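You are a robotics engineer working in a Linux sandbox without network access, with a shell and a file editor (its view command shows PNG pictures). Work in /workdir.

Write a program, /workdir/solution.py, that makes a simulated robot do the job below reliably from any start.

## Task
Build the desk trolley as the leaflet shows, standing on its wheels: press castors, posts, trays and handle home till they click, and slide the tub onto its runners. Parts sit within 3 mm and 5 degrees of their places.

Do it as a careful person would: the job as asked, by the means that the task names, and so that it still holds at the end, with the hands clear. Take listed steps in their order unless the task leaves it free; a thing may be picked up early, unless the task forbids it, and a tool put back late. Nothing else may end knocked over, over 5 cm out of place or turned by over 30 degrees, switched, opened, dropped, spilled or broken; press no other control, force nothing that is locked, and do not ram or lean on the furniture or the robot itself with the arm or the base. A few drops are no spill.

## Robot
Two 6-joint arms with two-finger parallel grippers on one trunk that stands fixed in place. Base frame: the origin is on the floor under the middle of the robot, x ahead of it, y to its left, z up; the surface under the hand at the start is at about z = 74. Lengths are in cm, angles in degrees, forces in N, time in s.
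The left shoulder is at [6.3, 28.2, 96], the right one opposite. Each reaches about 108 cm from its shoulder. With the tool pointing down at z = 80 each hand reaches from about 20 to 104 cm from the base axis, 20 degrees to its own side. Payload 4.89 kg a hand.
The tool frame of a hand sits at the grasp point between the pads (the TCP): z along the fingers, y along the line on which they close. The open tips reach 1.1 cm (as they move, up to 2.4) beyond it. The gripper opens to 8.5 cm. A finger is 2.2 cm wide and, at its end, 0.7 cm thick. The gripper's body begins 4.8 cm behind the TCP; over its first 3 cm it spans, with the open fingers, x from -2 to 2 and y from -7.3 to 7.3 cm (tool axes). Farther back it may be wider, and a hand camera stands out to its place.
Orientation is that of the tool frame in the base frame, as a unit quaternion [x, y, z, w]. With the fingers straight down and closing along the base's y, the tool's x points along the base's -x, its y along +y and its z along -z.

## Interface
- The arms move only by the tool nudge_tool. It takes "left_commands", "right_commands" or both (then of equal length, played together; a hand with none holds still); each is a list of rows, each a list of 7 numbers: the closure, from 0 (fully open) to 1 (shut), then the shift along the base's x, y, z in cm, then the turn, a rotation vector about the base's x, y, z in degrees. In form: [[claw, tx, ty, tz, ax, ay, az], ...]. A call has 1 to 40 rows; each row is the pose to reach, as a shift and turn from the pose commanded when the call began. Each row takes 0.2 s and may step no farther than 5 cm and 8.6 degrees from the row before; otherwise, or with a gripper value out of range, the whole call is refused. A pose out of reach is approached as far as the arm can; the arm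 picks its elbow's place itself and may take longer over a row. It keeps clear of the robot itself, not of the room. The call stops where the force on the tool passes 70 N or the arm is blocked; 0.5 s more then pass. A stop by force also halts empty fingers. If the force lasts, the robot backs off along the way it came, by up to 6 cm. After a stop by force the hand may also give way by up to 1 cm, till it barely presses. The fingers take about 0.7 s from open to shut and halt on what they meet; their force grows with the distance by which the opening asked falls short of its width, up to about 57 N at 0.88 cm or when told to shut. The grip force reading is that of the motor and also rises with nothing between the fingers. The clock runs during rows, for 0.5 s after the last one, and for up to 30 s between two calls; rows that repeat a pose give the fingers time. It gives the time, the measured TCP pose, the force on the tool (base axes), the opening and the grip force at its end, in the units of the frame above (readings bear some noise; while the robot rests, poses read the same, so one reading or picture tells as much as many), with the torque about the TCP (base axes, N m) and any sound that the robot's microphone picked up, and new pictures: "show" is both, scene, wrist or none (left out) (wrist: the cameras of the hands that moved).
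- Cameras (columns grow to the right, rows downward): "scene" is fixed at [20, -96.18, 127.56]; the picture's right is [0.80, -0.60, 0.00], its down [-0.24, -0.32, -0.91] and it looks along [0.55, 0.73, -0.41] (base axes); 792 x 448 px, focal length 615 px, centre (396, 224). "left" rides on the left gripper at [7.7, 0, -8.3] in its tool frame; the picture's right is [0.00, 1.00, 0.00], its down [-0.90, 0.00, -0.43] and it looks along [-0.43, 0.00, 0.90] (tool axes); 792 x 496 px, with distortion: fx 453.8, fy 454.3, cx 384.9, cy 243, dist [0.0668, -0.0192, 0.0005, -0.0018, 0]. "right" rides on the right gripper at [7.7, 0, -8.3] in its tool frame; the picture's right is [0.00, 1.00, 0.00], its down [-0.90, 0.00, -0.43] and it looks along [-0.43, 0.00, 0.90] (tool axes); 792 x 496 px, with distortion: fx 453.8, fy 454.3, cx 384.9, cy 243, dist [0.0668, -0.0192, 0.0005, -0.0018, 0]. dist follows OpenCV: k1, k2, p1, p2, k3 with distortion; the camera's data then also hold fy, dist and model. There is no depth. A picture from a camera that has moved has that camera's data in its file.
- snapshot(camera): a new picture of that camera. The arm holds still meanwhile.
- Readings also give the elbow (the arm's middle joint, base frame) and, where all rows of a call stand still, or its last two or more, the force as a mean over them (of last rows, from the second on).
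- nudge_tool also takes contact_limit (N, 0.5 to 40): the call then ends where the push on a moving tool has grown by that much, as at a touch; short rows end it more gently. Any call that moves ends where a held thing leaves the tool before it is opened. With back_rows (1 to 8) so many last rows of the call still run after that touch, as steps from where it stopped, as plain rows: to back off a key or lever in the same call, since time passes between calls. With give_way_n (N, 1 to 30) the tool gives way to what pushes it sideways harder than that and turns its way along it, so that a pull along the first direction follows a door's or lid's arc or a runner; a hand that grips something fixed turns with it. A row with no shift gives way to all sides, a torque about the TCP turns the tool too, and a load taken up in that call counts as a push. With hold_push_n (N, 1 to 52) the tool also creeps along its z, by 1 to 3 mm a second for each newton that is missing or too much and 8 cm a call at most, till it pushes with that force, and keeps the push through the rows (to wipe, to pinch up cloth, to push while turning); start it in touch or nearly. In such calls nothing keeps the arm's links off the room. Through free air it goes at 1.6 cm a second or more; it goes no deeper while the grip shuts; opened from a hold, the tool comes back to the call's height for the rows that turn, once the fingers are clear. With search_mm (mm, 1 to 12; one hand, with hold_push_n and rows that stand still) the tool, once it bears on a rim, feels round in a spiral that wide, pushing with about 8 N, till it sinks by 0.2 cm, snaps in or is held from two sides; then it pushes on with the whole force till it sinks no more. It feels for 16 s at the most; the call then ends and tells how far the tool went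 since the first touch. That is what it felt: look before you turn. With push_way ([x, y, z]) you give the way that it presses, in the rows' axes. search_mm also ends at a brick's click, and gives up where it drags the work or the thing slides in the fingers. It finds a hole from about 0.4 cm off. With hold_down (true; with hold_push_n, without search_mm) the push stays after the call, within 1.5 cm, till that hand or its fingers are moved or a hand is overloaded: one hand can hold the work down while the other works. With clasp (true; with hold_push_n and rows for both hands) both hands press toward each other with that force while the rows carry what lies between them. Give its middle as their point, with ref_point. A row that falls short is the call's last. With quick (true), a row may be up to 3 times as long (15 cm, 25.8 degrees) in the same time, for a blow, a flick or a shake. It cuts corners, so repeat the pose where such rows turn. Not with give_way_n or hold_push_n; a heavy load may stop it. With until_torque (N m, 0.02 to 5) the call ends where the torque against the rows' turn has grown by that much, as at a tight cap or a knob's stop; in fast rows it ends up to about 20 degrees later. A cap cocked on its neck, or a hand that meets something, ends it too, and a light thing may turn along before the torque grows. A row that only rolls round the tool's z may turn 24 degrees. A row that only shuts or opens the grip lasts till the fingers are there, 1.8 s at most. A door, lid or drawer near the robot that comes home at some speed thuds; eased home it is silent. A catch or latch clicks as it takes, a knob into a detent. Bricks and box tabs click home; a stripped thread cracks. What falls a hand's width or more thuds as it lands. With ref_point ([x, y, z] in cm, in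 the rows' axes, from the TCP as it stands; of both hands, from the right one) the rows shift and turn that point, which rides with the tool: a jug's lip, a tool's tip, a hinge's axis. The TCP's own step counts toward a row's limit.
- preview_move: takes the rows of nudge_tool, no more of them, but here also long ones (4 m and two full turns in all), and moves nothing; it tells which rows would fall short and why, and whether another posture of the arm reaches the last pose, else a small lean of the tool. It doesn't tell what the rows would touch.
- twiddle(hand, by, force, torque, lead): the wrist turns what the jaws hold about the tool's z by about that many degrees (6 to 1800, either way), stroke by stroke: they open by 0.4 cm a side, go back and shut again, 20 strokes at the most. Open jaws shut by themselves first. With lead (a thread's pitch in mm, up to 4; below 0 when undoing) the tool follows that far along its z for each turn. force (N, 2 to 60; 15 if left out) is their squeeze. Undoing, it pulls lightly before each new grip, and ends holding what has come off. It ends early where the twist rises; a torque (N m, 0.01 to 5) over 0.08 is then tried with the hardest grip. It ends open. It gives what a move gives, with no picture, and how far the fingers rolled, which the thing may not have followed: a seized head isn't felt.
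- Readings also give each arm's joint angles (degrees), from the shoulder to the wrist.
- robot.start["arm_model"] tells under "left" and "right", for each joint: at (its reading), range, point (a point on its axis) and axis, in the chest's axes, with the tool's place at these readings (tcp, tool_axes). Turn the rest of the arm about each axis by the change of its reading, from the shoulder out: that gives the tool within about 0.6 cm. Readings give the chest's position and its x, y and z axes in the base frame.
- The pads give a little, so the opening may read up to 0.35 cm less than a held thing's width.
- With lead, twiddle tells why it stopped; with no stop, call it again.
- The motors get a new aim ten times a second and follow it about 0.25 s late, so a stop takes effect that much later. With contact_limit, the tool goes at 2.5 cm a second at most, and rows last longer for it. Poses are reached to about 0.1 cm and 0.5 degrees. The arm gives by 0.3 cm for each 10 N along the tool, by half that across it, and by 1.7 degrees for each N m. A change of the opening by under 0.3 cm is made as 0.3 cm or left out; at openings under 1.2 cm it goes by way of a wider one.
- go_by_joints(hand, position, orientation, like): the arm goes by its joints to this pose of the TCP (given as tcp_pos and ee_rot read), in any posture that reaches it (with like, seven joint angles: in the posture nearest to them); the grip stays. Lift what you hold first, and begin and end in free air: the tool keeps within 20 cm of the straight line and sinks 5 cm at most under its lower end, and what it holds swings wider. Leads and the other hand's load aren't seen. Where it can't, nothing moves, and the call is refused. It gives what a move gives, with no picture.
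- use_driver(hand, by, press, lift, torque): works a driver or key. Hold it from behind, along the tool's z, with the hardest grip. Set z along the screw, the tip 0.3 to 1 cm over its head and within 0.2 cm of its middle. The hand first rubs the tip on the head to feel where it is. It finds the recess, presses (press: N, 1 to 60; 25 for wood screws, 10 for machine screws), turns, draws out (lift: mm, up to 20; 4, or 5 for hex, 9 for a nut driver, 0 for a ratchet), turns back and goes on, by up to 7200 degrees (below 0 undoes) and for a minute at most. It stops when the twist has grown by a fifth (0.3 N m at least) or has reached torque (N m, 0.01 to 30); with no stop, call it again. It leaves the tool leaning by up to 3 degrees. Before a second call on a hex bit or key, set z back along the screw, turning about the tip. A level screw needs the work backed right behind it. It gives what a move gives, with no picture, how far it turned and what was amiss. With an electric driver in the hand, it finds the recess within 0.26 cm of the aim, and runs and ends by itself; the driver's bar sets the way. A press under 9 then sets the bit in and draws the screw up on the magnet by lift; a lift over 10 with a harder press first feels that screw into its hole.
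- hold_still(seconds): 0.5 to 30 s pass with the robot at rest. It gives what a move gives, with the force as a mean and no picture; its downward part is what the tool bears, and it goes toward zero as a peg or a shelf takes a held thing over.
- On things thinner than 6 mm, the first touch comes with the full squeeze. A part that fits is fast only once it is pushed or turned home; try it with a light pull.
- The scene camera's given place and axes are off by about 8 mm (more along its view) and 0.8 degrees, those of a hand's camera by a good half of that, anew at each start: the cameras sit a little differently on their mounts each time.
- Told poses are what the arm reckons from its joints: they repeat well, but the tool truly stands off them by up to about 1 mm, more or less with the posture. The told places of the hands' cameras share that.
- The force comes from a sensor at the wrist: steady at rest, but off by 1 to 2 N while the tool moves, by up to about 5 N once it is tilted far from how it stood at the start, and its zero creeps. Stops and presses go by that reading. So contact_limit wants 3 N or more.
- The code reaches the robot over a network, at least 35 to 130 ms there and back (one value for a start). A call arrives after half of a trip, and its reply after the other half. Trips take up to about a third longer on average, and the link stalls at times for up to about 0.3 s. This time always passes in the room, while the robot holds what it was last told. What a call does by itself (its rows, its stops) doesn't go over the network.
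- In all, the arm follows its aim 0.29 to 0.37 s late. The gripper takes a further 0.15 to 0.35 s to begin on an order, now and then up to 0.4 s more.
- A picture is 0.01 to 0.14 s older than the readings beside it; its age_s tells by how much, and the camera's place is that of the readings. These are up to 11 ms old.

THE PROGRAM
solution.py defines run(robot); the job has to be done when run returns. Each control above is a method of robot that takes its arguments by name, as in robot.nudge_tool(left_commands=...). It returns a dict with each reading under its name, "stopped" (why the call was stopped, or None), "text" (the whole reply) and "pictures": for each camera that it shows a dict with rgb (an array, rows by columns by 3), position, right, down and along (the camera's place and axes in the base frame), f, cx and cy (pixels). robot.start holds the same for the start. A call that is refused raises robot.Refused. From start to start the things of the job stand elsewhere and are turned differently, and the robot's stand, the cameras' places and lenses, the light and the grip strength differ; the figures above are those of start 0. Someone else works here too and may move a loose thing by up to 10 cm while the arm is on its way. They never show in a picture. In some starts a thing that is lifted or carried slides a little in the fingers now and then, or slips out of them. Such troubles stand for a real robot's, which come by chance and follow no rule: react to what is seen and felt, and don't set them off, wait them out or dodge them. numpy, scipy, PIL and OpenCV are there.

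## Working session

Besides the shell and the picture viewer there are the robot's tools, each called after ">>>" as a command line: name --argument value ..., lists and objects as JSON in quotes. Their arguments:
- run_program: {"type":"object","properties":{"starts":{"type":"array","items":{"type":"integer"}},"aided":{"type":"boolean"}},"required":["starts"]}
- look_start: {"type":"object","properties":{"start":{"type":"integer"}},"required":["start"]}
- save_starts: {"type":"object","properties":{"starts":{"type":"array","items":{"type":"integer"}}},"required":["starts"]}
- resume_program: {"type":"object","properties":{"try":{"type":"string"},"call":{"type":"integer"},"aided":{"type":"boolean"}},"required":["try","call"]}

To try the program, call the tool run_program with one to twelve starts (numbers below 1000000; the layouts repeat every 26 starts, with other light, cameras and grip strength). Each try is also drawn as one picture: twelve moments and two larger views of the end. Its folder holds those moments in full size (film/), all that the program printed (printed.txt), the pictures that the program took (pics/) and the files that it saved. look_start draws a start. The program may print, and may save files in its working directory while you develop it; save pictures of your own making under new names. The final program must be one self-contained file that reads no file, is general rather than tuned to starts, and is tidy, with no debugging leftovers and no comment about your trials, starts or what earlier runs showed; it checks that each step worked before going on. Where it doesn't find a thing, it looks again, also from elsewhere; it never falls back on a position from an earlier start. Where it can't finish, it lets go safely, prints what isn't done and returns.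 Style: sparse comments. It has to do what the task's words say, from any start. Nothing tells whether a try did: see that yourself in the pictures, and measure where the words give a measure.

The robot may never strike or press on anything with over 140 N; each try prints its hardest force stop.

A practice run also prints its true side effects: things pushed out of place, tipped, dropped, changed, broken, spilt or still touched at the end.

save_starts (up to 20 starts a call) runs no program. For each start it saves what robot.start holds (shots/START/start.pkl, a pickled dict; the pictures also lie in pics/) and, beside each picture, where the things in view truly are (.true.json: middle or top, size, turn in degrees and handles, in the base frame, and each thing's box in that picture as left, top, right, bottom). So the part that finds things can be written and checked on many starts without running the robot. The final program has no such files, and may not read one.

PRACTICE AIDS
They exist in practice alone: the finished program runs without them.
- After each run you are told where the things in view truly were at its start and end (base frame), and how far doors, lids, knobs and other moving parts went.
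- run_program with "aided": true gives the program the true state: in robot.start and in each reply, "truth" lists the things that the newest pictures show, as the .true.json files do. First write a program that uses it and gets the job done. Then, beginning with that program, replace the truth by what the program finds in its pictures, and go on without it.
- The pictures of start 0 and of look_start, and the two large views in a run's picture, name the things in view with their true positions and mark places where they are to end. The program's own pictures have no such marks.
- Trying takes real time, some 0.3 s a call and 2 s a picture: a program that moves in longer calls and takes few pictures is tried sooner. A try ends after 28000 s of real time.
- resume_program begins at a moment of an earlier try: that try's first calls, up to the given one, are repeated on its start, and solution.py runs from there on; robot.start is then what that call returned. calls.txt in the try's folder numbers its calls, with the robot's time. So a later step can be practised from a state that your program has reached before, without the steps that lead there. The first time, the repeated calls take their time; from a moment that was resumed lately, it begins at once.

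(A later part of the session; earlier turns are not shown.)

```bash
cd /workdir; cat src/a_geom.py src/b_shape.py src/c_kin.py src/d_vision.py
```

```text
"""Builds the desk trolley: castors, posts, shelf, posts, top, handle, tub."""
import collections
import contextlib
import copy
import functools
import heapq
import itertools
import math

import cv2
import numpy as np
from scipy.ndimage import gaussian_filter, maximum_filter1d
from scipy.spatial.transform import Rotation

HANDS = ("left", "right")
X, Y, Z = np.eye(3)
DOWN = np.diag([-1.0, 1.0, -1.0])
MIRROR = np.diag([1.0, -1.0, 1.0])
TABLE = 74.0


class Trouble(Exception):
    """A step could not be done."""


# ---------------------------------------------------------------- geometry

def unit(v):
    v = np.asarray(v, float)
    return v / np.maximum(np.linalg.norm(v, axis=-1, keepdims=True), 1e-12)


def turn(axis, degrees):
    return cv2.Rodrigues(unit(axis) * np.radians(degrees))[0]


def turn_vector(R):
    return np.degrees(Rotation.from_matrix(R).as_rotvec())


def angle(a, b):
    return np.degrees(np.arccos(np.clip(unit(a) @ unit(b), -1, 1)))


def heading(v):
    return np.degrees(np.arctan2(v[1], v[0]))


def wrap(degrees, period=360):
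    return (degrees + period / 2) % period - period / 2


def pose(R=None, p=(0, 0, 0)):
    T = np.eye(4)
    T[:3, 3] = p
    if R is not None:
        T[:3, :3] = R
    return T


def flat(x, y, z, yaw):
    return pose(turn(Z, yaw), (x, y, z))


def inv(T):
    return pose(T[:3, :3].T, -T[:3, :3].T @ T[:3, 3])


def apply(T, P):
    return np.asarray(P, float) @ T[:3, :3].T + T[:3, 3]


def shifted(T, d):
    return pose(T[:3, :3], T[:3, 3] + d)


def swung(T, R, about):
    return pose(R @ T[:3, :3], R @ (T[:3, 3] - about) + about)


def frame(z, y):
    """Axes with the given z, and y as near as can be to the given one."""
    z = unit(z)
    x = unit(np.cross(y, z))
    return np.column_stack([x, np.cross(z, x), z])


def across(axis):
    return frame(axis, X if abs(unit(axis)[0]) < 0.8 else Y)


def align(a, b):
    """The least turn that takes direction a to b."""
    axis = np.cross(unit(a), unit(b))
    return turn(axis if np.linalg.norm(axis) > 1e-9 else across(a)[:, 0], angle(a, b))


def apart(A, B):
    cos = (np.trace(A[:3, :3].T @ B[:3, :3]) - 1) / 2
    return np.linalg.norm(A[:3, 3] - B[:3, 3]), np.degrees(np.arccos(np.clip(cos, -1, 1)))



def straight(A, B, step):
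    """Poses from after A up to B."""
    far, bent = apart(A, B)
    swing = np.radians(turn_vector(B[:3, :3] @ A[:3, :3].T))
    n = int(max(1, np.ceil(far / step), np.ceil(bent / 3)))
    return [pose(cv2.Rodrigues(t * swing)[0] @ A[:3, :3], A[:3, 3] + t * (B[:3, 3] - A[:3, 3])) for t in np.arange(1, n + 1) / n]

# ---------------------------------------------------------------- shapes

def portions(counts):
    """For items cut into so many pieces: each piece's item, and its middle from 0 to 1."""
    counts = counts.astype(int)
    k = np.repeat(np.arange(len(counts)), counts)
    return k, ((np.arange(len(k)) - (np.cumsum(counts) - counts)[k] + 0.5) / counts[k])[:, None]


class Shape:
    """A union of boxes and rods, with the edges that a camera sees of it."""

    def __init__(self):
        self.boxes, self.rods, self.lines, self.rings, self.tubes = [], [], [], [], []

    def box(self, lo, hi, edges=1.0):
        lo, hi = np.minimum(lo, hi).astype(float), np.maximum(lo, hi).astype(float)
        self.boxes.append(((lo + hi) / 2, (hi - lo) / 2))
        corners = np.array(list(itertools.product(*zip(lo, hi))))
        if edges:
            for i, j in itertools.combinations(range(8), 2):
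                if i ^ j in (1, 2, 4):
                    self.line(corners[i], corners[j], edges)
        return self

    def rod(self, a, b, r, edges=1.0, caps=(1.0, 1.0), r_end=None):
        a, b = np.array(a, float), np.array(b, float)
        r_end = r if r_end is None else r_end
        self.rods.append((a, b, min(r, r_end)))
        if edges:
            self.tubes.append((a, b, r, r_end, edges, np.zeros(3)))
        for centre, radius, weight in ((a, r, caps[0]), (b, r_end, caps[1])):
            if weight:
                self.ring(centre, b - a, radius, weight)
        return self

    def rounded(self, a, b, inward, r, weight=1.0, crease=0.2):
        """An edge from a to b that is rounded off; inward is the sum of its faces' inward normals."""
        self.tubes.append((a + r * inward, b + r * inward, r, r, weight, inward))
        return self.line(a + 0.3 * r * inward, b + 0.3 * r * inward, crease) if crease else self

    def line(self, a, b, weight=1.0):
        self.lines.append((np.array(a, float), np.array(b, float), weight))
        return self

    def ring(self, centre, axis, r, weight=1.0):
        self.rings.append((np.array(centre, float), across(axis), r, weight))
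        return self

    def add(self, other, by):
        self.boxes += [(centre + by, half) for centre, half in other.boxes]
        self.rings += [(centre + by, *rest) for centre, *rest in other.rings]
        for kind in ("rods", "lines", "tubes"):
            getattr(self, kind).extend((a + by, b + by, *rest) for a, b, *rest in getattr(other, kind))
        return self

    def bounds(self, R=np.eye(3)):
        ends = [R @ centre + k * np.abs(R) @ half for centre, half in self.boxes for k in (-1, 1)]
        for a, b, r in self.rods:
            ends += [R @ p + k * r * np.sqrt(1.0001 - (R @ unit(b - a)) ** 2) for p in (a, b) for k in (-1, 1)]
        return np.min(ends, 0), np.max(ends, 0)

    def middle(self):
        return np.mean(self.bounds(), 0)

    def balls(self, least=0.3):
        """Rows of x, y, z, radius that together fill the shape."""
        found = []
        for centre, half in self.boxes:
            r = max(half.min(), least)
            inner = np.maximum(half - r, 0)
            grid = [np.linspace(-h, h, 1 + int(np.ceil(1.3 * h / r))) for h in inner]
            found += [(*(centre + p), r) for p in itertools.product(*grid)]
        for a, b, r in self.rods:
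            length = np.linalg.norm(b - a)
            inner = max(length / 2 - 0.7 * r, 0)
            found += [(*((a + b) / 2 + t * unit(b - a)), r) for t in np.linspace(-inner, inner, 1 + int(np.ceil(2 * inner / r)))]
        return np.array(found)

    def edges(self, eye, step):
        """Points, tangents and weights of the edges that are in sight from eye."""
        found = []
        lines = [np.array(k) for k in zip(*self.lines)] or [np.zeros((0, 3)), np.zeros((0, 3)), np.zeros(0)]
        if self.tubes:
            a, b, ra, rb, weight, inward = (np.array(k) for k in zip(*self.tubes))
            axis = unit(b - a)
            up = ((eye - a) * axis).sum(1)
            off = eye - a - axis * up[:, None]
            cos = ((ra + (rb - ra) * up / np.linalg.norm(b - a, axis=1)) / (np.linalg.norm(off, axis=1) + 1e-9))[:, None]
            for side in (-1, 1):
                n = unit(off) * cos + side * np.cross(axis, unit(off)) * np.sqrt(np.maximum(1 - cos * cos, 0))
                new = a + ra[:, None] * n, b + rb[:, None] * n, weight
                outside = (np.abs(cos[:, 0]) < 0.95) & (((n + 0.47 * inward) * inward).sum(1) <= 0)
                lines = [np.concatenate([old, k[outside]]) for old, k in zip(lines, new)]
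        a, b, weight = lines
        k, t = portions(np.maximum(1, np.linalg.norm(b - a, axis=1) / step))
        found.append((a[k] + (b - a)[k] * t, unit(b - a)[k], weight[k]))
        if self.rings:
            centre, R, r, weight = (np.array(k) for k in zip(*self.rings))
            k, t = portions(np.maximum(14, 2 * np.pi * r / step))
            cos, sin = np.cos(2 * np.pi * t), np.sin(2 * np.pi * t)
            found.append((centre[k] + r[k, None] * (cos * R[k, :, 0] + sin * R[k, :, 1]),
                          cos * R[k, :, 1] - sin * R[k, :, 0], weight[k]))
        P, along, weight = (np.concatenate(k) for k in zip(*found))
        seen = ~self.hides(eye, P + 0.04 * unit(eye - P), -0.02)
        return P[seen], along[seen], weight[seen]

    def hides(self, eye, P, grow=0.0):
        """Whether the shape lies between eye and each point."""
        D = np.ascontiguousarray((P - eye).T) + 1e-9
        hit = np.zeros(len(P), bool)
        for centre, half in self.boxes:
            t0, t1 = (centre - half - grow - eye)[:, None] / D, (centre + half + grow - eye)[:, None] / D
            enter, leave = np.minimum(t0, t1).max(0), np.maximum(t0, t1).min(0)
            hit |= (enter < leave) & (enter < 1) & (leave > 0)
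        squares = (D * D).sum(0)
        for a, b, r in self.rods:
            length, o = math.dist(a, b), eye - a
            axis = (b - a) / length
            da, oa = axis @ D + 1e-12, o @ axis
            A, B = squares - da * da + 1e-9, o @ D - oa * da
            disc = B * B - A * (o @ o - oa * oa - (r + grow) ** 2)
            near = np.nonzero(disc > 0)[0]
            if len(near):
                A, B, da, root = A[near], B[near], da[near], np.sqrt(disc[near])
                t0, t1 = (-grow - oa) / da, (length + grow - oa) / da
                enter = np.maximum((-B - root) / A, np.minimum(t0, t1))
                leave = np.minimum((-B + root) / A, np.maximum(t0, t1))
                hit[near] |= (enter < leave) & (enter < 1) & (leave > 0)
        return hit

    def distance(self, P):
        """Signed distance of each point from the shape."""
        best = np.full(len(P), np.inf)
        parts = [np.abs(P - centre) - half for centre, half in self.boxes]
        for a, b, r in self.rods:
            length, axis = np.linalg.norm(b - a), unit(b - a)
            h = (P - a) @ axis
            radial = np.linalg.norm(P - a - h[:, None] * axis, axis=1)
            parts.append(np.column_stack([radial - r, np.abs(h - length / 2) - length / 2]))
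        for q in parts:
            best = np.minimum(best, np.linalg.norm(np.maximum(q, 0), axis=1) + np.minimum(q.max(1), 0))
        return best

# ---------------------------------------------------------------- the arms' joints

SHOULDER = np.array([6.0, -42.0, 96.0])
UPPER_ARM, FOREARM, WRIST_SIDE, WRIST_LINK, TOOL_LENGTH = 42.5, 39.2, 13.4, 10.0, 24.2
JOINT_LOW = np.array([-165, -90, 14, -61, 12, -171.0])
JOINT_HIGH = np.array([165, 107, 159, 269, 155, 171.0])
LENS = pose(turn(Y, -25.4) @ turn(Z, 90), (7.68, 0, -8.29))


def mirrored(side, T):
    """The left arm is the right one's mirror image."""
    M = pose(MIRROR)
    return M @ T @ M if side > 0 else np.asarray(T)


def turns(k, degrees):
    c, s = np.cos(np.radians(degrees)), np.sin(np.radians(degrees))
    R = np.tile(np.eye(3), (len(c), 1, 1))
    i, j = (k + 1) % 3, (k + 2) % 3
    R[:, i, i], R[:, i, j], R[:, j, i], R[:, j, j] = c, -s, s, c
    return R


def joints(side, poses):
    """Joint angles for tool poses; a pose out of reach gives the stretched arm."""
    T = mirrored(side, np.asarray(poses))
    w = T[:, :3, 3] - TOOL_LENGTH * T[:, :3, 2] - SHOULDER
    rho = np.maximum(np.hypot(w[:, 0], w[:, 1]), WRIST_SIDE + 0.1)
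    pan = np.degrees(np.arctan2(w[:, 1], w[:, 0]) - np.arcsin(WRIST_SIDE / rho))
    M = turns(2, -pan) @ T[:, :3, :3] @ DOWN
    pitch = np.arctan2(M[:, 0, 2], M[:, 2, 2])
    r = np.sqrt(rho ** 2 - WRIST_SIDE ** 2) - WRIST_LINK * np.cos(pitch)
    z = w[:, 2] + WRIST_LINK * np.sin(pitch)
    elbow = np.arccos(np.clip((r * r + z * z - UPPER_ARM ** 2 - FOREARM ** 2) / (2 * UPPER_ARM * FOREARM), -1, 1))
    lift = np.arctan2(r, z) - np.arctan2(FOREARM * np.sin(elbow), UPPER_ARM + FOREARM * np.cos(elbow))
    rest = [lift, elbow, lift + elbow - pitch, np.arccos(np.clip(-M[:, 1, 2], -1, 1)),
            -np.arctan2(M[:, 1, 0], M[:, 1, 1])]
    return np.column_stack([pan, np.degrees(rest).T])


def leeway(q):
    """Degrees to the nearest joint limit; below 0 where the pose can't be had."""
    return np.minimum(q - JOINT_LOW, JOINT_HIGH - q).min(-1)


def skeleton(side, q):
    """Tool poses, and the corners of the arm from the shoulder to the wrist, for joint angles."""
    a, b = np.radians(q[:, 1]), np.radians(q[:, 1] + q[:, 2])
    pan, pitch = turns(2, q[:, 0]), turns(1, q[:, 1] + q[:, 2] - q[:, 3])
    elbow = UPPER_ARM * np.column_stack([np.sin(a), 0 * a, np.cos(a)])
    end = elbow + FOREARM * np.column_stack([np.sin(b), 0 * b, np.cos(b)])
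    side_step = WRIST_SIDE * Y
    points = np.stack([0 * elbow + side_step, elbow + side_step, elbow, end, end + side_step,
                       end + side_step + WRIST_LINK * pitch[:, :, 0]], 1)
    points = points @ pan.transpose(0, 2, 1) + SHOULDER
    T = np.tile(np.eye(4), (len(q), 1, 1))
    T[:, :3, :3] = pan @ pitch @ turns(0, 90 - q[:, 4]) @ DOWN @ turns(2, q[:, 5])
    T[:, :3, 3] = points[:, -1] + TOOL_LENGTH * T[:, :3, 2]
    return mirrored(side, T), points * (1, -side, 1)


def course(side, A, B, step):
    """Poses on a straight line from A to B, turning the way that the joints allow."""
    qa, qb = joints(side, [A, B])
    far, bent = apart(A, B)
    plain = bent < 25 and abs(qb[5] - qa[5]) < 120
    n = int(max(1, np.ceil(far / step), np.ceil(bent / 6.5)))
    while True:
        t = np.linspace(0, 1, n + 1)[:, None]
        T = skeleton(side, qa + (qb - qa) * t)[0]
        if plain:
            T[:, :3, :3] = Rotation.from_rotvec(t * np.radians(turn_vector(B[:3, :3] @ A[:3, :3].T))).as_matrix() @ A[:3, :3]
        T[:, :3, 3] = A[:3, 3] + (B[:3, 3] - A[:3, 3]) * t
        T[0], T[-1] = A, B
        worst = max(apart(*pair)[1] for pair in zip(T, T[1:]))
        if worst < 7:
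            return T[1:]
        n = int(np.ceil(n * worst / 6.5))


def leaning(yaw, lean=0.0):
    """Tool axes with the fingers down, then leant toward yaw; the camera is on the other side."""
    return turn(Z, yaw) @ turn(Y, -lean) @ DOWN


def sighting(point, distance, yaw, pitch, roll=0.0):
    """The tool pose whose camera has the point in view, clear of the fingers."""
    axes = turn(Z, yaw) @ turn(Y, -pitch) @ turn(Z, roll)
    R = axes @ turn(Y, 25.4 - 5) @ DOWN
    return pose(R, point + axes[:, 2] * distance - R @ LENS[:3, 3])

# ---------------------------------------------------------------- pictures

OTHER, BLUE, CREAM, WOOD, BLACK, GREY, HIDDEN = range(7)


class Camera:
    """What is known of one hand camera: its error on the mount, and its colour cast."""

    def __init__(self):
        self.error = np.eye(4)
        self.cast = None


def told_pose(picture):
    U, _, Vt = np.linalg.svd(np.column_stack([picture[k] for k in ("right", "down", "along")]))
    return pose(U @ Vt, picture["position"])


class View:
    """One picture, with what hides parts of it as (shape, pose) pairs."""

    def __init__(self, picture, camera, screens=()):
        self.camera, self.screens = camera, list(screens)
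        self.told = told_pose(picture)
        self.f = np.array([picture["f"], picture.get("fy", picture["f"])])
        self.centre = np.array([picture["cx"], picture["cy"]])
        self.dist = np.array(picture.get("dist", np.zeros(5)), float)
        rgb = np.asarray(picture["rgb"], np.float32)
        self.size = np.array(rgb.shape[1::-1])
        self.image = cv2.GaussianBlur(rgb, (0, 0), 0.7)
        self.label = self._classify(cv2.GaussianBlur(rgb, (0, 0), 1.0))
        self._masks, self._shown = {}, (None, None)

    def _classify(self, rgb):
        r, g, b = np.moveaxis(np.log(rgb + 4), 2, 0)
        warm, green, light = r - b, g - (r + b) / 2, rgb.mean(2)
        table = (warm < -0.35) & (np.abs(green) < 0.18) & (light > 35)
        if table.mean() > 0.08:
            self.camera.cast = np.median(warm[table]) + 0.63, np.median(green[table]) - 0.04
        cast = self.camera.cast or (0.0, 0.0)
        warm, green = warm - cast[0], green - cast[1]
        level = np.median(light[table]) if table.mean() > 0.08 else np.percentile(light, 60)
        label = np.full(light.shape, OTHER, np.uint8)
        plain = np.abs(green - 0.05) < 0.2
        label[plain & (np.abs(warm) < 0.33)] = GREY
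        label[plain & (warm < -0.3)] = BLUE
        label[(warm > 0.1) & (warm < 0.62) & (green > 0.19 * warm) & (green < 0.3)] = CREAM
        label[(warm > 0.42) & (green <= 0.19 * warm) & (green > -0.1)] = WOOD
        label[(light < 0.62 * level) & (np.abs(warm + 0.02) < 0.26) & (np.abs(green) < 0.11)] = BLACK
        return label

    @property
    def T(self):
        return self.told @ self.camera.error

    @property
    def eye(self):
        return self.T[:3, 3]

    def mask(self, colours):
        if colours not in self._masks:
            doubtful = 0.5 * (self.label == GREY) * (CREAM in colours)
            mask = np.maximum(np.isin(self.label, colours), doubtful).astype(np.float32)
            self._masks[colours] = cv2.GaussianBlur(mask, (0, 0), 1.2)
        return self._masks[colours]

    def project(self, P):
        back = inv(self.T).astype(P.dtype)
        x, y, depth = back[:3, :3] @ P.T + back[:3, 3:]
        depth = np.maximum(depth, 1e-3)
        x, y = (x / depth).clip(-1.5, 1.5), (y / depth).clip(-1.5, 1.5)
        r2 = x * x + y * y
        (k1, k2, p1, p2, k3), (fx, fy), (cx, cy) = self.dist.tolist(), self.f.tolist(), self.centre.tolist()
        near = np.minimum(r2, 1.6)
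        gain = 1 + near * (k1 + near * (k2 + near * k3)) + 2 * p1 * y + 2 * p2 * x
        return np.column_stack([(x * gain + p2 * r2) * fx + cx, (y * gain + p1 * r2) * fy + cy])

    def rays(self, uv):
        K = np.array([[self.f[0], 0, self.centre[0]], [0, self.f[1], self.centre[1]], [0, 0, 1]])
        xy = cv2.undistortPoints(np.array(uv, float).reshape(-1, 1, 2), K, self.dist).reshape(-1, 2)
        return np.column_stack([xy, np.ones(len(xy))]) @ self.T[:3, :3].T

    def on_plane(self, uv, z):
        d = self.rays(uv)
        return self.eye + d * ((z - self.eye[2]) / d[:, 2:])

    def within(self, uv, margin=3):
        u, v = uv.T
        return (u > margin) & (v > margin) & (u < self.size[0] - 1 - margin) & (v < self.size[1] - 1 - margin)

    def shown(self):
        """The labels, with the hands blanked out."""
        if self._shown[0] is not self.camera.error:
            w, h = self.size // 8
            ends = self.eye + 70 * self.rays(np.mgrid[:h, :w][::-1].reshape(2, -1).T * 8 + 3.5)
            hidden = np.zeros(len(ends), bool)
            for shape, T in self.screens:
                hidden |= shape.hides(apply(inv(T), self.eye), apply(inv(T), ends), 0.3)
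            hidden = np.kron(hidden.reshape(h, w), np.ones((8, 8), bool))
            label = self.label.copy()
            label[:8 * h, :8 * w][hidden] = HIDDEN
            self._shown = self.camera.error, label
        return self._shown[1]

    def sees(self, P, others=()):
        seen = self.within(self.project(P))
        for shape, T in self.screens + list(others):
            back = inv(T)
            seen[seen] = ~shape.hides(apply(back, self.eye), apply(back, P[seen]))
        return seen


def sample(image, uv):
    shape = uv.shape[:-1]
    uv = uv.reshape(-1, 2).astype(np.float32)
    uv = np.concatenate([uv, np.zeros((-len(uv) % 1000 or 1000 * (len(uv) == 0), 2), np.float32)])
    out = cv2.remap(image, uv.reshape(-1, 1000, 2), None, cv2.INTER_LINEAR, borderMode=cv2.BORDER_REPLICATE)
    return out.reshape(len(uv), -1)[:int(np.prod(shape))].reshape(shape + image.shape[2:])


def edge_slopes(view, shape, T, reach, colours, others):
    """How the picture changes across the shape's edges, by half pixels. With colours, only its outline against that mask."""
    eye = apply(inv(T), view.eye)
    P, along, weight = shape.edges(eye, max(0.12, np.linalg.norm(eye) / 90))
    seen = view.sees(apply(T, P), others)
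    P, along, weight = P[seen], along[seen], weight[seen]
    side = unit(np.cross(along, P - eye))
    if colours:
        near = [shape.hides(eye, eye + 3 * (P + 0.12 * k * side - eye)) for k in (-1, 1)]
        side = side * np.where(near[0], 1, -1)[:, None]
        P, along, side, weight = (k[near[0] != near[1]] for k in (P, along, side, np.ones(len(P))))
    W = apply(T, P)
    uv = view.project(W)
    tangent = unit(view.project(apply(T, P + 0.01 * along)) - uv)
    normal = tangent[:, ::-1] * (1, -1)
    normal *= np.where(((view.project(apply(T, P + 0.01 * side)) - uv) * normal).sum(1) < 0, -1, 1)[:, None]
    s = np.arange(-reach - 1.5, reach + 1.75, 0.5)
    spots = uv[:, None] + s[:, None] * normal[:, None]
    image = view.mask(colours) if colours else view.image
    profile = sum(sample(image, spots + k * tangent[:, None]) for k in (-1.3, 0, 1.3)) / 3
    slope = profile[:, :-4] - profile[:, 4:]
    slope = slope / 0.2 if colours else np.linalg.norm(slope, axis=2) / (4 + 0.03 * profile[:, 2:-2].mean(2))
    before, middle, after = slope[:, :-2], slope[:, 1:-1], slope[:, 2:]
    peaks = np.where((middle >= before) & (middle > after) & (middle > 1), middle, 0)
    return P, normal, weight, peaks, s[3:-3] + 0.25 * (after - before) / np.maximum(2 * middle - before - after, 1e-6)


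def match_edges(view, shape, T, reach, colours=None, others=()):
    """Pairs the shape's edges with the picture's."""
    P, normal, weight, peaks, offsets = edge_slopes(view, shape, T, reach, colours, others)
    nearness = np.exp(-0.7 * np.linspace(-1, 1, peaks.shape[1]) ** 2)
    pick = np.arange(len(P)), (np.sqrt(peaks.clip(0, 8)) * nearness).argmax(1)
    target = (view.project(apply(T, P)) * normal).sum(1) + np.where(peaks[pick] > 0, offsets[pick], 0)
    return P, normal, target, weight, (peaks[pick] / 3).clip(0, 1)


def rates(view, fit, P, normal):
    """How fast edge points cross the picture as the fit moves, and as the camera does."""
    W, R = apply(fit.T, P), view.T[:3, :3]
    Q = (W - view.eye) @ R
    dQ = normal * view.f / Q[:, 2:]
    dQ = np.column_stack([dQ, -(dQ * Q[:, :2]).sum(1) / Q[:, 2]])
    dW = dQ @ R.T
    return np.hstack([dW, np.cross(W - apply(fit.T, fit.pivot), dW)]) @ fit.basis, -np.hstack([dQ, np.cross(Q, dQ)])


class Fit:
    """A shape whose pose is sought. spread holds its leeway: shifts (cm), then turns (degrees), in axes."""

    def __init__(self, shape, T, spread, colours=(CREAM,), axes=None, pivot=(0, 0, 0)):
        self.shape, self.T, self.colours, self.pivot = shape, T.copy(), colours, np.array(pivot, float)
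        axes = np.eye(3) if axes is None else axes
        scale = np.concatenate([spread[:3], np.radians(spread[3:])])
        self.basis = np.kron(np.eye(2), axes) * scale
        self.gone = np.zeros(6)
        self.score = self.evidence = 0.0

    def at(self, T):
        fit = copy.copy(self)
        fit.T, fit.gone = T, np.zeros(6)
        return fit

    def step(self, x):
        move = self.basis @ x
        self.T = shifted(swung(self.T, cv2.Rodrigues(move[3:])[0], apply(self.T, self.pivot)), move[:3])
        self.gone += x
        return self


COARSE = ((16, True), (10, True), (6, True), (4, False), (3, False), (2, False), (2, False))
FINE = COARSE[3:]
CLOSE = ((6, False),) + FINE
SCORE = lambda fit: fit.score


def adjust(views, fits, plan=COARSE, cameras=(), others=()):
    """Moves the fits, and the given cameras on their mounts, till the edges agree with the views."""
    bodies = list(fits) + list(cameras)
    n = 6 * len(bodies)
    for reach, outline in plan:
        pairs = []
        for view in views:
            for k, fit in enumerate(fits):
                if view in getattr(fit, "views", views):
                    rest = list(others) + [(f.shape, f.T) for f in fits if f is not fit and view in getattr(f, "views", views)]
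                    pairs.append((view, k) + match_edges(view, fit.shape, fit.T, reach,
                                                         fit.colours if outline else None, rest))
        for sweep in range(3):
            H = np.eye(n)
            g = -np.concatenate([b.gone for b in bodies])
            tally = np.zeros((len(fits), 2))
            for view, k, P, normal, target, weight, strength in pairs:
                miss = target - (view.project(apply(fits[k].T, P)) * normal).sum(1)
                J = np.zeros((len(P), n))
                J[:, 6 * k:6 * k + 6], by_camera = rates(view, fits[k], P, normal)
                for j, mount in enumerate(cameras, len(fits)):
                    if mount.camera is view.camera:
                        J[:, 6 * j:6 * j + 6] = by_camera @ mount.basis
                width = max(0.7, reach * 0.4 / (1 + 0.5 * sweep))
                w = weight * strength / (1 + (miss / width) ** 2) ** 2 / (2.0 * width) ** 2
                H += J.T @ (J * w[:, None])
                g += J.T @ (w * miss)
                tally[k] += (weight * (strength > 0) * np.exp(-(miss / 1.5) ** 2)).sum(), weight.sum()
            x = np.linalg.solve(H, g)
            for j, body in enumerate(bodies):
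                body.step(x[6 * j:6 * j + 6])
    for fit, (agreeing, total) in zip(fits, tally):
        fit.score, fit.evidence = agreeing / (total + 5), (agreeing - 0.45 * total) / len(views)
    return fits[0]


def scan(views, fit, others, most=4):
    """The likeliest few poses within the fit's leeway, since edges that run side by side can mislead one."""
    J, weights, answers, grid = [], [], [], np.linspace(-1.5, 1.5, 121)
    for view, colours in itertools.product(views, (None, fit.colours)):
        scale = view.f[0] / max(np.linalg.norm(apply(fit.T, fit.shape.middle) - view.eye), 10)
        P, normal, weight, peaks, _ = edge_slopes(view, fit.shape, fit.T, round(1.5 * scale), colours, others)
        columns = np.rint(np.linspace(0, peaks.shape[1] - 1, len(grid))).astype(int)
        answers.append(maximum_filter1d((peaks / 5).clip(0, 1), 2)[:, columns])
        J.append(rates(view, fit, P, normal)[0] / scale / (grid[1] - grid[0]))
        weights.append(weight)
    J, weights, answers = (np.concatenate(k).astype(np.float32) for k in (J, weights, answers))
    random, x = np.random.default_rng(0), np.zeros((1, 6))
    for scatter, blur, count in ((1.4, 8, 5000), (0.5, 5, 3000), (0.25, 3.5, 2000), (0.12, 3, 1500)):
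        x = np.vstack([x, x[random.integers(len(x), size=count)] + random.normal(0, scatter, (count, 6))])
        near = np.maximum.reduce([np.roll(answers, k, 1) * np.exp(-(k / blur) ** 2) for k in range(-2 * int(blur), 2 * int(blur) + 1)])
        near[:, [0, -1]] = 0
        columns = (x.astype(np.float32) @ J.T + len(grid) / 2).clip(0, len(grid) - 1).astype(np.int32)
        merit = near.ravel()[columns + len(grid) * np.arange(len(J), dtype=np.int32)] @ weights / (weights.sum() + 1)
        x = x[np.argsort(0.003 * (x * x).sum(1) - merit)[:count // 25]]
    chosen = []
    for candidate in x:
        if len(chosen) < most and all(np.abs(J @ (candidate - other)).max(initial=0) > 8 for other in chosen):
            chosen.append(candidate)
    return [fit.at(fit.T).step(candidate).T for candidate in chosen]


def refit(views, fit, others=(), plan=COARSE):
    """The best fit from several starts."""
    tried = lambda T, plan: adjust(views, [fit.at(T)], plan, others=others)
    return max([tried(fit.T, plan)] + [tried(T, FINE) for T in scan(views, fit, others)], key=SCORE)


def register(views, fits, others=(), pinned=1):
    """Fits a part and the trolley to each other. All but the first views may shift a little, as the arms' readings do."""
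    part, trolley = fits
    part = refit(views, part, [*others, (trolley.shape, trolley.T)])
    trolley = refit(views, trolley, [*others, (part.shape, part.T)])
    fits = [fit.at(fit.T) for fit in (part, trolley)]
    for view in views[pinned:]:
        view.camera = copy.copy(view.camera)
    adjust(views, fits, FINE, [Mount(view.camera, (0.2, 0.2, 0.2), 0.2) for view in views[pinned:]], others)
    return fits


class Mount:
    """A camera's place on its mount, as something to adjust."""

    def __init__(self, camera, shifts=(0.6, 0.6, 1.0), degrees=0.7):
        self.camera = camera
        self.basis = np.diag([*shifts] + [np.radians(degrees)] * 3)
        self.gone = np.zeros(6)

    def step(self, x):
        move = self.basis @ x
        self.camera.error = self.camera.error @ pose(cv2.Rodrigues(move[3:])[0], move[:3])
        self.gone += x
```

```bash
cd /workdir; cat src/e_parts.py src/f_robot.py
```

```text
# ---------------------------------------------------------------- the parts

CORNERS = np.array([(9.2, 5.7, 0), (9.2, -5.7, 0), (-9.2, -5.7, 0), (-9.2, 5.7, 0)])
WALL_X, WALL_Y, WALL, RIM, FLOOR = 10.34, 6.85, 0.64, 2.6, 0.55
STUB, RUNNER = 1.32, 1.1
STEM, WHEEL, WHEEL_WIDTH = 1.1, 1.425, 2.68
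AXLE = np.array([0.885, 0, 2.34])
POST, SPIGOT, TIER = 8.55, 1.15, 10.11
WHEELS_HIGH = STUB + AXLE[2] + WHEEL
BAR = np.array([2.37, 0, 4.71])
TUB_RIM, TUB_WALL, TUB_HANGS, TUB_SAG = 3.6, 5.84, 0.55, 4.3


def tray_shape(kind):
    """A tray, open side up, from the middle of its underside."""
    s = Shape().box((0.3 - WALL_X, 0.3 - WALL_Y, 0.03), (WALL_X - 0.3, WALL_Y - 0.3, FLOOR), 0)
    for k in (-1, 1):
        for out, far, along in ((k * X, WALL_X, 4.15 * Y), (k * Y, WALL_Y, 7.65 * X)):
            foot, top = far * out, (RIM - 0.03) * Z
            s.box(foot + 0.03 * (Z - out) - 1.08 * along, foot - (WALL - 0.03) * out + top - 0.03 * Z + 1.08 * along, 0)
            for edge, inward in ((foot, Z - out), (foot + top, -Z - out), (foot + top - WALL * out, out - Z)):
                s.rounded(edge - along, edge + along, inward, 0.12)
            s.line(foot - WALL * out + FLOOR * Z - along, foot - WALL * out + FLOOR * Z + along, 0.2)
        if kind == "top":
            s.box((k * 7.1, -6.2, 0), (k * 6.8, 6.2, -RUNNER), 0.5)
            s.box((k * 6.8, -6.2, -0.8), (k * 5.98, 6.2, -RUNNER), 0.5)
    for c in CORNERS:
        s.rod(c, c + RIM * Z, 1.43, caps=(0, 0)).ring(c, Z, 1.42).ring(c + RIM * Z, Z, 1.41)
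        if kind != "top" or c[0] > 0:
            s.ring(c + RIM * Z, Z, 0.8, 3)
        if kind == "base":
            s.rod(c, c - STUB * Z, 0.82, caps=(0.3, 1)).ring(c - STUB * Z, Z, 0.384, 3)
        else:
            s.ring(c, Z, 1.0, 2)
    return s


@functools.cache
def castor_shape():
    """From the seat of its collar, with the stem toward -z."""
    s = Shape().rod(-STEM * Z, 0 * Z, 0.38, 3, (1, 0)).rod(0 * Z, 0.34 * Z, 0.735, 2)
    s.rod(0.34 * Z, 1.3 * Z, 0.69, 3, (0, 0), r_end=0.6)
    s.rod(AXLE - 1.33 * Y, AXLE + 1.33 * Y, WHEEL, caps=(1.5, 1.5))
    s.rod((0.92, -1.32, 2.22), (0.92, 1.32, 2.22), 1.52, caps=(0.3, 0.3))
    return s.ring(AXLE - 1.33 * Y, Y, 0.956, 2).ring(AXLE + 1.33 * Y, Y, 0.956, 2)


@functools.cache
def post_shape():
    """From its shoulder, with the spigot toward -z."""
    s = Shape().rod(0 * Z, POST * Z, 1.01, caps=(1, 0)).rod(-SPIGOT * Z, 0 * Z, 0.8, caps=(1, 0))
    return s.ring(POST * Z, Z, 0.98).ring(POST * Z, Z, 0.8, 2)


def about_axle(degrees):
    return swung(np.eye(4), turn(Y, degrees), AXLE)


LEG = np.array([(0, 5.7, 1.1), (0, 5.7, 2.19), (1.41, 5.7, 3.99), (2.13, 5.26, 4.53), (2.37, 4.44, 4.71)])


@functools.cache
def handle_shape():
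    """From between the seats of its collars, with the pegs toward -z, leaning toward +x."""
    s = Shape().rod(LEG[-1], LEG[-1] @ MIRROR, 0.8, caps=(0, 0))
    for leg in (LEG, LEG @ MIRROR):
        seat = leg[0] * (1, 1, 0)
        s.rod(seat, leg[0], 1.02, caps=(1, 0.5)).rod(seat - 1.13 * Z, seat, 0.8, caps=(1, 0))
        for a, b in zip(leg, leg[1:]):
            s.rod(a, b, 0.8, caps=(0, 0))
    return s


@functools.cache
def tub_shape(rim=1.0):
    """From the middle of its underside; the flanges toward +-x ride on the runners. rim weighs their edges."""
    s, top, under = Shape().box((-5.35, -5.3, 0.03), (5.35, 5.3, 0.5), 0), TUB_RIM * Z, (TUB_RIM - 0.23) * Z
    flange, mouth, body = np.array([(6.6, 6.2, 0), (5.69, 5.64, 0), (5.89, TUB_WALL, 0)])
    for k in (-1, 1):
        for out, along in ((k * X, Y), (k * Y, X)):
            s.box((flange - 0.03) * (out - along) + under + 0.02 * Z, mouth * out + (flange - 0.03) * along + top - 0.02 * Z, 0)
            s.box((body - 0.03) * out - (body - 1.0) * along + 0.5 * Z, mouth * out + (body - 1.0) * along + under, 0)
            for size, z, inward, r in ((flange, top, -Z - out, 0.08), (flange, under, Z - out, 0.08), (mouth, top, out - Z, 0.05)):
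                s.rounded(size * (out - along) + z, size * (out + along) + z, inward, r, rim, 0)
            s.rounded(body * (out - 0.82 * along), body * (out + 0.82 * along), Z - out, 0.56, 2, 0)
        for out in np.array([(k, -1, 0), (k, 1, 0)]):
            s.rounded(body * out + 0.5 * Z, body * out + under, -out, 1.08, 3, 0)
            s.box((body - 1.2) * out + 0.3 * Z, (body - 0.36) * out + under, 0)
    return s


def fingertip(width):
    """How far the tips reach beyond the TCP at this opening."""
    return 2.35 - 5.7 * (1 - np.sqrt(1 - (max(width / 2 - 0.55, 0) / 5.7) ** 2))


@functools.cache
def hand_shape(width, camera=True):
    s, tip, gap = Shape(), fingertip(width), width / 2
    for k in (-1, 1):
        s.box((-1.1, k * gap, tip - 3.75), (1.1, k * (gap + 0.7), tip))
        s.box((-0.7, k * (gap + 0.5), tip - 3.75), (0.7, k * (gap + 1.35), tip - 0.6))
        s.box((-1.4, k * (gap + 0.1), tip - 5.6), (1.4, k * (gap + 2.8), tip - 3.7))
        s.rod((0, k * (gap + 2.0), tip - 4.8), (0, k * (4.9 + 0.08 * width), -7.2 - 0.25 * width), 1.2)
        s.rod((0, k * (gap + 0.9), tip - 5.0), (0, k * 1.3, -8), 1.1)
    s.box((-2, -4.2, -10.5), (2, 4.2, -4.9)).rod(-22 * Z, -10 * Z, 4.0).box((-5.4, -1.7, -12), (-2.9, 1.7, -8.2))
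    if camera:
        s.box((6.0, -1.9, -11.7), (10.1, 1.9, -7.8)).rod((3.5, 0, -12.3), (7.5, 0, -10.3), 0.9)
    return s


@functools.cache
def filling(shape, least):
    return shape.balls(least)


class Thing:
    def __init__(self, name, shape, T=None, colours=(CREAM,)):
        self.name, self.T, self.colours = name, T, colours
        self.reshape(shape)

    def reshape(self, shape):
        self.shape, self.bounds = shape, shape.bounds()
        self.crate = Shape().box(*self.bounds, 0)

    @property
    def balls(self):
        return filling(self.shape, 0.5)

    @property
    def core(self):
        return filling(self.shape, 0.8)[:, :3]

    @property
    def body(self):
        return self.shape, self.T

    @property
    def middle(self):
        return apply(self.T, (self.bounds[0] + self.bounds[1]) / 2)

    def corners(self, grow=0.0):
        return apply(self.T, list(itertools.product(*zip(self.bounds[0] - grow, self.bounds[1] + grow))))

    def fit(self, spread, **more):
        return Fit(self.shape, self.T, spread, self.colours, **more)

    def distance(self, P, within=np.inf):
        """Signed distances; those beyond within are only bounded from below."""
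        P = apply(inv(self.T), P)
        d = np.maximum(self.bounds[0] - P, P - self.bounds[1]).max(-1)
        near = d < within
        if near.any():
            d[near] = self.shape.distance(P[near])
        return d
# ---------------------------------------------------------------- moving

OPEN = 8.5
TRUNK = 22.8, 30
KNUCKLES = np.array([(0, 5.7, -8.5, 1.2), (0, -5.7, -8.5, 1.2), (0, 0, -12.8, 4.0), (0, 0, -9, 4.0), (8, 0, -9.8, -2.2)])
FOREARM_END = 7.9
LINK_RADII = np.array([8.9, 5.7, 6.7, 5.7, 5.4])
LINK, ALONG = portions(np.array([5, 1, 7, 3, 3]))
ALONG = ALONG + 0.5 / np.bincount(LINK)[LINK, None]
LINK_BALLS = np.eye(6)[LINK] * (1 - ALONG) + np.eye(6)[LINK + 1] * ALONG


def backed(T, by):
    return shifted(T, -by * T[:3, 2])


def off_trunk(corners):
    return np.maximum(corners[:, -1, 0] - TRUNK[0], np.abs(corners[:, -1, 1]) - TRUNK[1])


def nearest(P, r, things, care):
    """For each set of balls, its least distance from the things, up to care."""
    lo, hi = (P - r[:, None]).min(1), (P + r[:, None]).max(1)
    least = np.full(len(P), float(care))
    for thing in things:
        corners = thing.corners()
        near = ((lo < corners.max(0) + care) & (hi > corners.min(0) - care)).all(1)
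        if near.any():
            least[near] = np.minimum(least[near], (thing.distance(P[near], r + care) - r).min(1))
    return least


def room_for(thing, poses, things, care=3.0):
    poses = np.asarray(poses)
    P = thing.balls[:, :3] @ poses[:, :3, :3].transpose(0, 2, 1) + poses[:, None, :3, 3]
    return nearest(P, thing.balls[:, 3], [other for other in things if other is not thing], care)


class Arm:
    def __init__(self, name):
        self.name, self.side = name, 1 if name == "left" else -1
        self.camera = Camera()
        self.claw, self.aim, self.short = 0.0, None, False
        self.grasp = self.load = self.hold = self.lay = None
        self.held_width = self.swing = 0.0

    def read(self, reply):
        get = lambda key: reply[self.name + "_" + key]
        self.T = pose(Rotation.from_quat(get("ee_rot")).as_matrix(), get("tcp_pos"))
        self.force, self.width = np.array(get("ft_force")), float(get("grip_width"))
        if self.load:
            self.load.T = self.T @ self.hold

    @property
    def gap(self):
        return round(max(self.width, 0.0), 1)

    @property
    def shoulder(self):
        return SHOULDER * (1, -self.side, 1)

    @property
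    def rest(self):
        return pose(leaning(-10 * self.side, 10), (46, 46 * self.side, 104))

    def bearing(self, point):
        return heading(point - self.shoulder)

    def reaches(self, poses):
        return leeway(joints(self.side, poses)) >= 0

    def strain(self, poses):
        """A cost that grows toward the joint limits, and is infinite at them."""
        spare = leeway(joints(self.side, poses))
        return np.where(spare > 2, np.maximum(1 - spare / 15, 0) ** 2, np.inf)

    def things(self, T=None, width=None):
        """The hand and the links as things in the other arm's way."""
        T = self.T if T is None else T
        points = skeleton(self.side, joints(self.side, [T]))[1][0]
        links = Shape()
        for a, b, r in zip(points, points[1:], LINK_RADII):
            links.rod(a - 0.85 * r * unit(b - a), b + 0.85 * r * unit(b - a), r)
        return [Thing("hand", hand_shape(self.gap if width is None else width), T), Thing("links", links, np.eye(4))]


class Mover:
    """The two arms among the things on the table."""

    def __init__(self, robot):
        self.robot = robot
        self.left, self.right = self.arms = [Arm(name) for name in HANDS]
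        self.things = []
        self.snapped = False
        self.random = np.random.default_rng(1)
        self.read(robot.start)
        for arm in self.arms:
            arm.aim = arm.T

    def other(self, arm):
        return self.right if arm is self.left else self.left

    def read(self, reply):
        for arm in self.arms:
            arm.read(reply)
        self.snapped |= any(line.startswith("heard") and ("snap" in line or "click" in line)
                            for line in reply["text"].split("\n"))
        for arm in self.arms:
            if arm.load and arm.width < 0.6 * arm.held_width:
                name, arm.load = arm.load.name, None
                raise Trouble(f"the {name} slipped out of the fingers")

    def pause(self, seconds=0.5):
        self.read(self.robot.hold_still(seconds=seconds))

    def look(self, arm):
        picture = self.robot.snapshot(camera=arm.name)["pictures"][arm.name]
        screens = [(hand_shape(arm.gap, False), arm.T)] + [thing.body for thing in self.other(arm).things()]
        return View(picture, arm.camera, screens)

    def follow(self, arm, poses, **options):
        """Runs through the poses; gives the reason if it was stopped."""
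        poses = list(poses)
        while poses:
            rows = []
            for T in poses[:40]:
                row = np.concatenate([[arm.claw], T[:3, 3] - arm.aim[:3, 3], turn_vector(T[:3, :3] @ arm.aim[:3, :3].T)])
                if rows and (np.linalg.norm(row[4:] - rows[-1][4:]) > 8.4 or np.linalg.norm(row[4:]) > 150):
                    break
                rows.append(row)
            try:
                reply = self.robot.nudge_tool(**{arm.name + "_commands": np.array(rows).tolist()}, **options)
            except self.robot.Refused as refusal:
                raise Trouble(f"a move was refused: {refusal}")
            aim, poses = poses[len(rows) - 1], poses[len(rows):]
            arm.read(reply)
            arm.short = "out of reach" in reply["text"] and max(apart(arm.T, aim)) > 0.8
            stopped = reply["stopped"] or arm.short and "out of reach"
            arm.aim = arm.T if stopped else aim
            self.read(reply)
            if stopped:
                return stopped

    def slide(self, arm, T, step=3.0, touch=None):
        """Straight to T. With touch, only till the push has grown by so much; tells whether it got there."""
        options = {"contact_limit": touch} if touch else {}
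        for _ in range(3):
            stopped = self.follow(arm, [*course(arm.side, arm.aim, T, step), T], **options)
            if not stopped or "left the tool" not in stopped:
                break
        return not stopped

    def shift(self, arm, by, step=3.0, touch=None):
        return self.slide(arm, shifted(arm.aim, by), step, touch)

    def settle(self, arm, goal, touch=None):
        """In free air: to goal as the joints read it. Tells whether the hand is there."""
        for _ in range(3):
            far, bent = apart(arm.T, goal)
            arm.aim = arm.T
            if far < 0.04 and bent < 0.2:
                return True
            if not self.slide(arm, goal, 1.5, touch if far > 0.3 else None):
                return False
        far, bent = apart(arm.T, goal)
        return far < 0.2 and bent < 1.0

    def relax(self, arm):
        """Takes the push off without moving."""
        self.slide(arm, arm.T)

    def spread(self, arm, width):
        claw = float(np.clip(1 - width / OPEN, 0, 1))
        if claw != arm.claw:
            arm.claw = claw
            for _ in range(4):
                before = arm.width
                if "force" in (self.follow(arm, [arm.aim] * 3) or ""):
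                    raise Trouble("the fingers met something")
                if abs(arm.width - before) < 0.05 or abs(arm.width - width) < 0.15:
                    break

    def around(self, arm, skip=()):
        """The things in an arm's way; skip may name the other arm too."""
        other = self.other(arm)
        return [thing for thing in self.things if thing not in skip] + ([] if other in skip else other.things())

    def clearance(self, arm, poses, things=None, width=None, care=3.0, anyway=False):
        """How near the arm comes to the things, for each pose; -99 where it can't be had. With no width: as it is now."""
        poses, things = np.asarray(poses), self.around(arm) if things is None else things
        carried = lambda balls, T: balls[:, :3] @ T[:, :3, :3].transpose(0, 2, 1) + T[:, None, :3, 3]
        q = joints(arm.side, poses)
        corners = skeleton(arm.side, q)[1]
        folded = (np.linalg.norm(carried(KNUCKLES, poses) - corners[:, None, 3], axis=2) < KNUCKLES[:, 3] + FOREARM_END).any(1)
        good = (leeway(q) >= 0) & (off_trunk(corners) > 0) & ~folded | anyway
        result = np.full(len(poses), -99.0)
        balls = filling(hand_shape(arm.gap if width is None else width), 0.3)
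        if arm.load and width is None:
            balls = np.vstack([balls, np.column_stack([apply(arm.hold, arm.load.balls[:, :3]), arm.load.balls[:, 3]])])
        if good.any():
            P = np.concatenate([carried(balls, poses[good]), LINK_BALLS @ corners[good]], 1)
            r = np.concatenate([balls[:, 3], LINK_RADII[LINK]])
            result[good] = nearest(P, r, [thing for thing in things if thing is not arm.load], care)
        return result

    def drawn_in(self, arm, T):
        """The pose moved toward the shoulder till it is in reach."""
        toward = unit((arm.shoulder - T[:3, 3]) * (1, 1, 0))
        poses = [shifted(T, toward * d) for d in range(0, 40, 2)]
        return poses[int(np.argmax(arm.reaches(poses)))]

    def routes(self, arm, A, B):
        """Plain ways first, unless the robot has just cut one short."""
        high = max(A[2, 3], B[2, 3])
        if not arm.short:
            yield [B]
            for rise in (0, 4, 8, 13, 19, 26, 34):
                up, over = (self.drawn_in(arm, shifted(T, (high + rise - T[2, 3]) * Z)) for T in (A, B))
                yield [up, over, B]
        middle = course(arm.side, A, B, 4.0)
        back = [shifted(backed(T, 5), 5 * Z) for T in (A, B)]
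        aside = lambda T, far: shifted(T, far * self.random.uniform((-1, -0.4, -0.2), (0.4, 1, 1)) * (1, arm.side, 1))
        for k in range(60):
            via = aside(middle[self.random.integers(len(middle))], 28)
            yield [back[0], via, back[1], B] if k % 2 else [via, B]
        for k in range(120):
            yield [aside(A, 25), *[aside(arm.rest, 12)] * (k % 2), aside(B, 20), B]

    def route(self, arm, goal, things):
        """Stops on a way to goal that keeps well off the things, and the poses along it."""
        start = arm.aim
        trunk_room = lambda poses: off_trunk(skeleton(arm.side, joints(arm.side, poses))[1]) / 2
        ends = self.clearance(arm, [start, goal], things, anyway=np.array([True, False]))
        trunk_ends = trunk_room([start, goal])
        cramped = self.clearance(arm, [start], [])[0] < 0
        best = -np.inf, None, None
        for stops in self.routes(arm, start, goal) if ends[1] >= 0 else ():
            stops = [b for a, b in zip([start] + stops, stops) if max(apart(a, b)) > 0.01 or b is goal]
            path = np.concatenate([course(arm.side, a, b, 2.0) for a, b in zip([start] + stops, stops)])
            q = joints(arm.side, [start, *path])
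            if np.abs(np.diff(q, axis=0)).max() > 25 or leeway(q).min() < min(leeway(q)[0], 0) - 0.5:
                continue
            if arm.load and path[:, 0, 3].min() < min(start[0, 3], goal[0, 3], self.table.edge + 8) - 1:
                continue
            near = [np.linalg.norm(path[:, :3, 3] - T[:3, 3], axis=1) for T in (start, goal)]
            wanted = lambda ends: np.minimum(2.0, np.minimum(*(np.clip(c, -1, 2) - 0.25 + 0.12 * d for c, d in zip(ends, near))))
            room = self.clearance(arm, path, things, anyway=np.arange(len(path)) < 3 * cramped)
            spare = np.minimum(room - wanted(ends), trunk_room(path) - wanted(trunk_ends)).min()
            if spare > best[0] and room.min() > np.clip(ends[0] - 0.1, -3, 0.3):
                best = spare, stops, path
            if best[0] >= 0:
                break
        return best[1:]

    def make_way(self, arm, poses):
        """Parks the other arm if it is idle and near any of the poses."""
        other = self.other(arm)
        if not other.grasp and self.clearance(arm, poses, other.things(), care=4, anyway=True).min() < 3:
            self.park(other)

    def travel(self, arm, goal, first=True):
        """To goal through free air; with first, an idle other arm has to make way."""
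        other = self.other(arm)
        if first and not other.grasp:
            path = self.route(arm, goal, self.around(arm, [other]))[1]
            if path is not None:
                self.make_way(arm, path)
        for _ in range(6):
            stops = self.route(arm, goal, self.around(arm))[0]
            if stops and all(self.slide(arm, T, 3.0 if arm.load else 4.5) for T in stops):
                break
            if stops and not arm.short:
                raise Trouble("the arm met something on its way")
            if first and not other.grasp:
                self.park(other)
        else:
            raise Trouble("there is no free way for the arm")
        if apart(arm.T, goal)[0] > 0.2 or apart(arm.T, goal)[1] > 0.7:
            self.pause()
        arm.aim = arm.T

    def park(self, arm):
        for up in (0, 8, 16):
            T = shifted(arm.rest, up * Z)
            if self.clearance(arm, [T])[0] > 2:
                return self.travel(arm, T, False) if apart(arm.T, T)[0] > 1 else None
```

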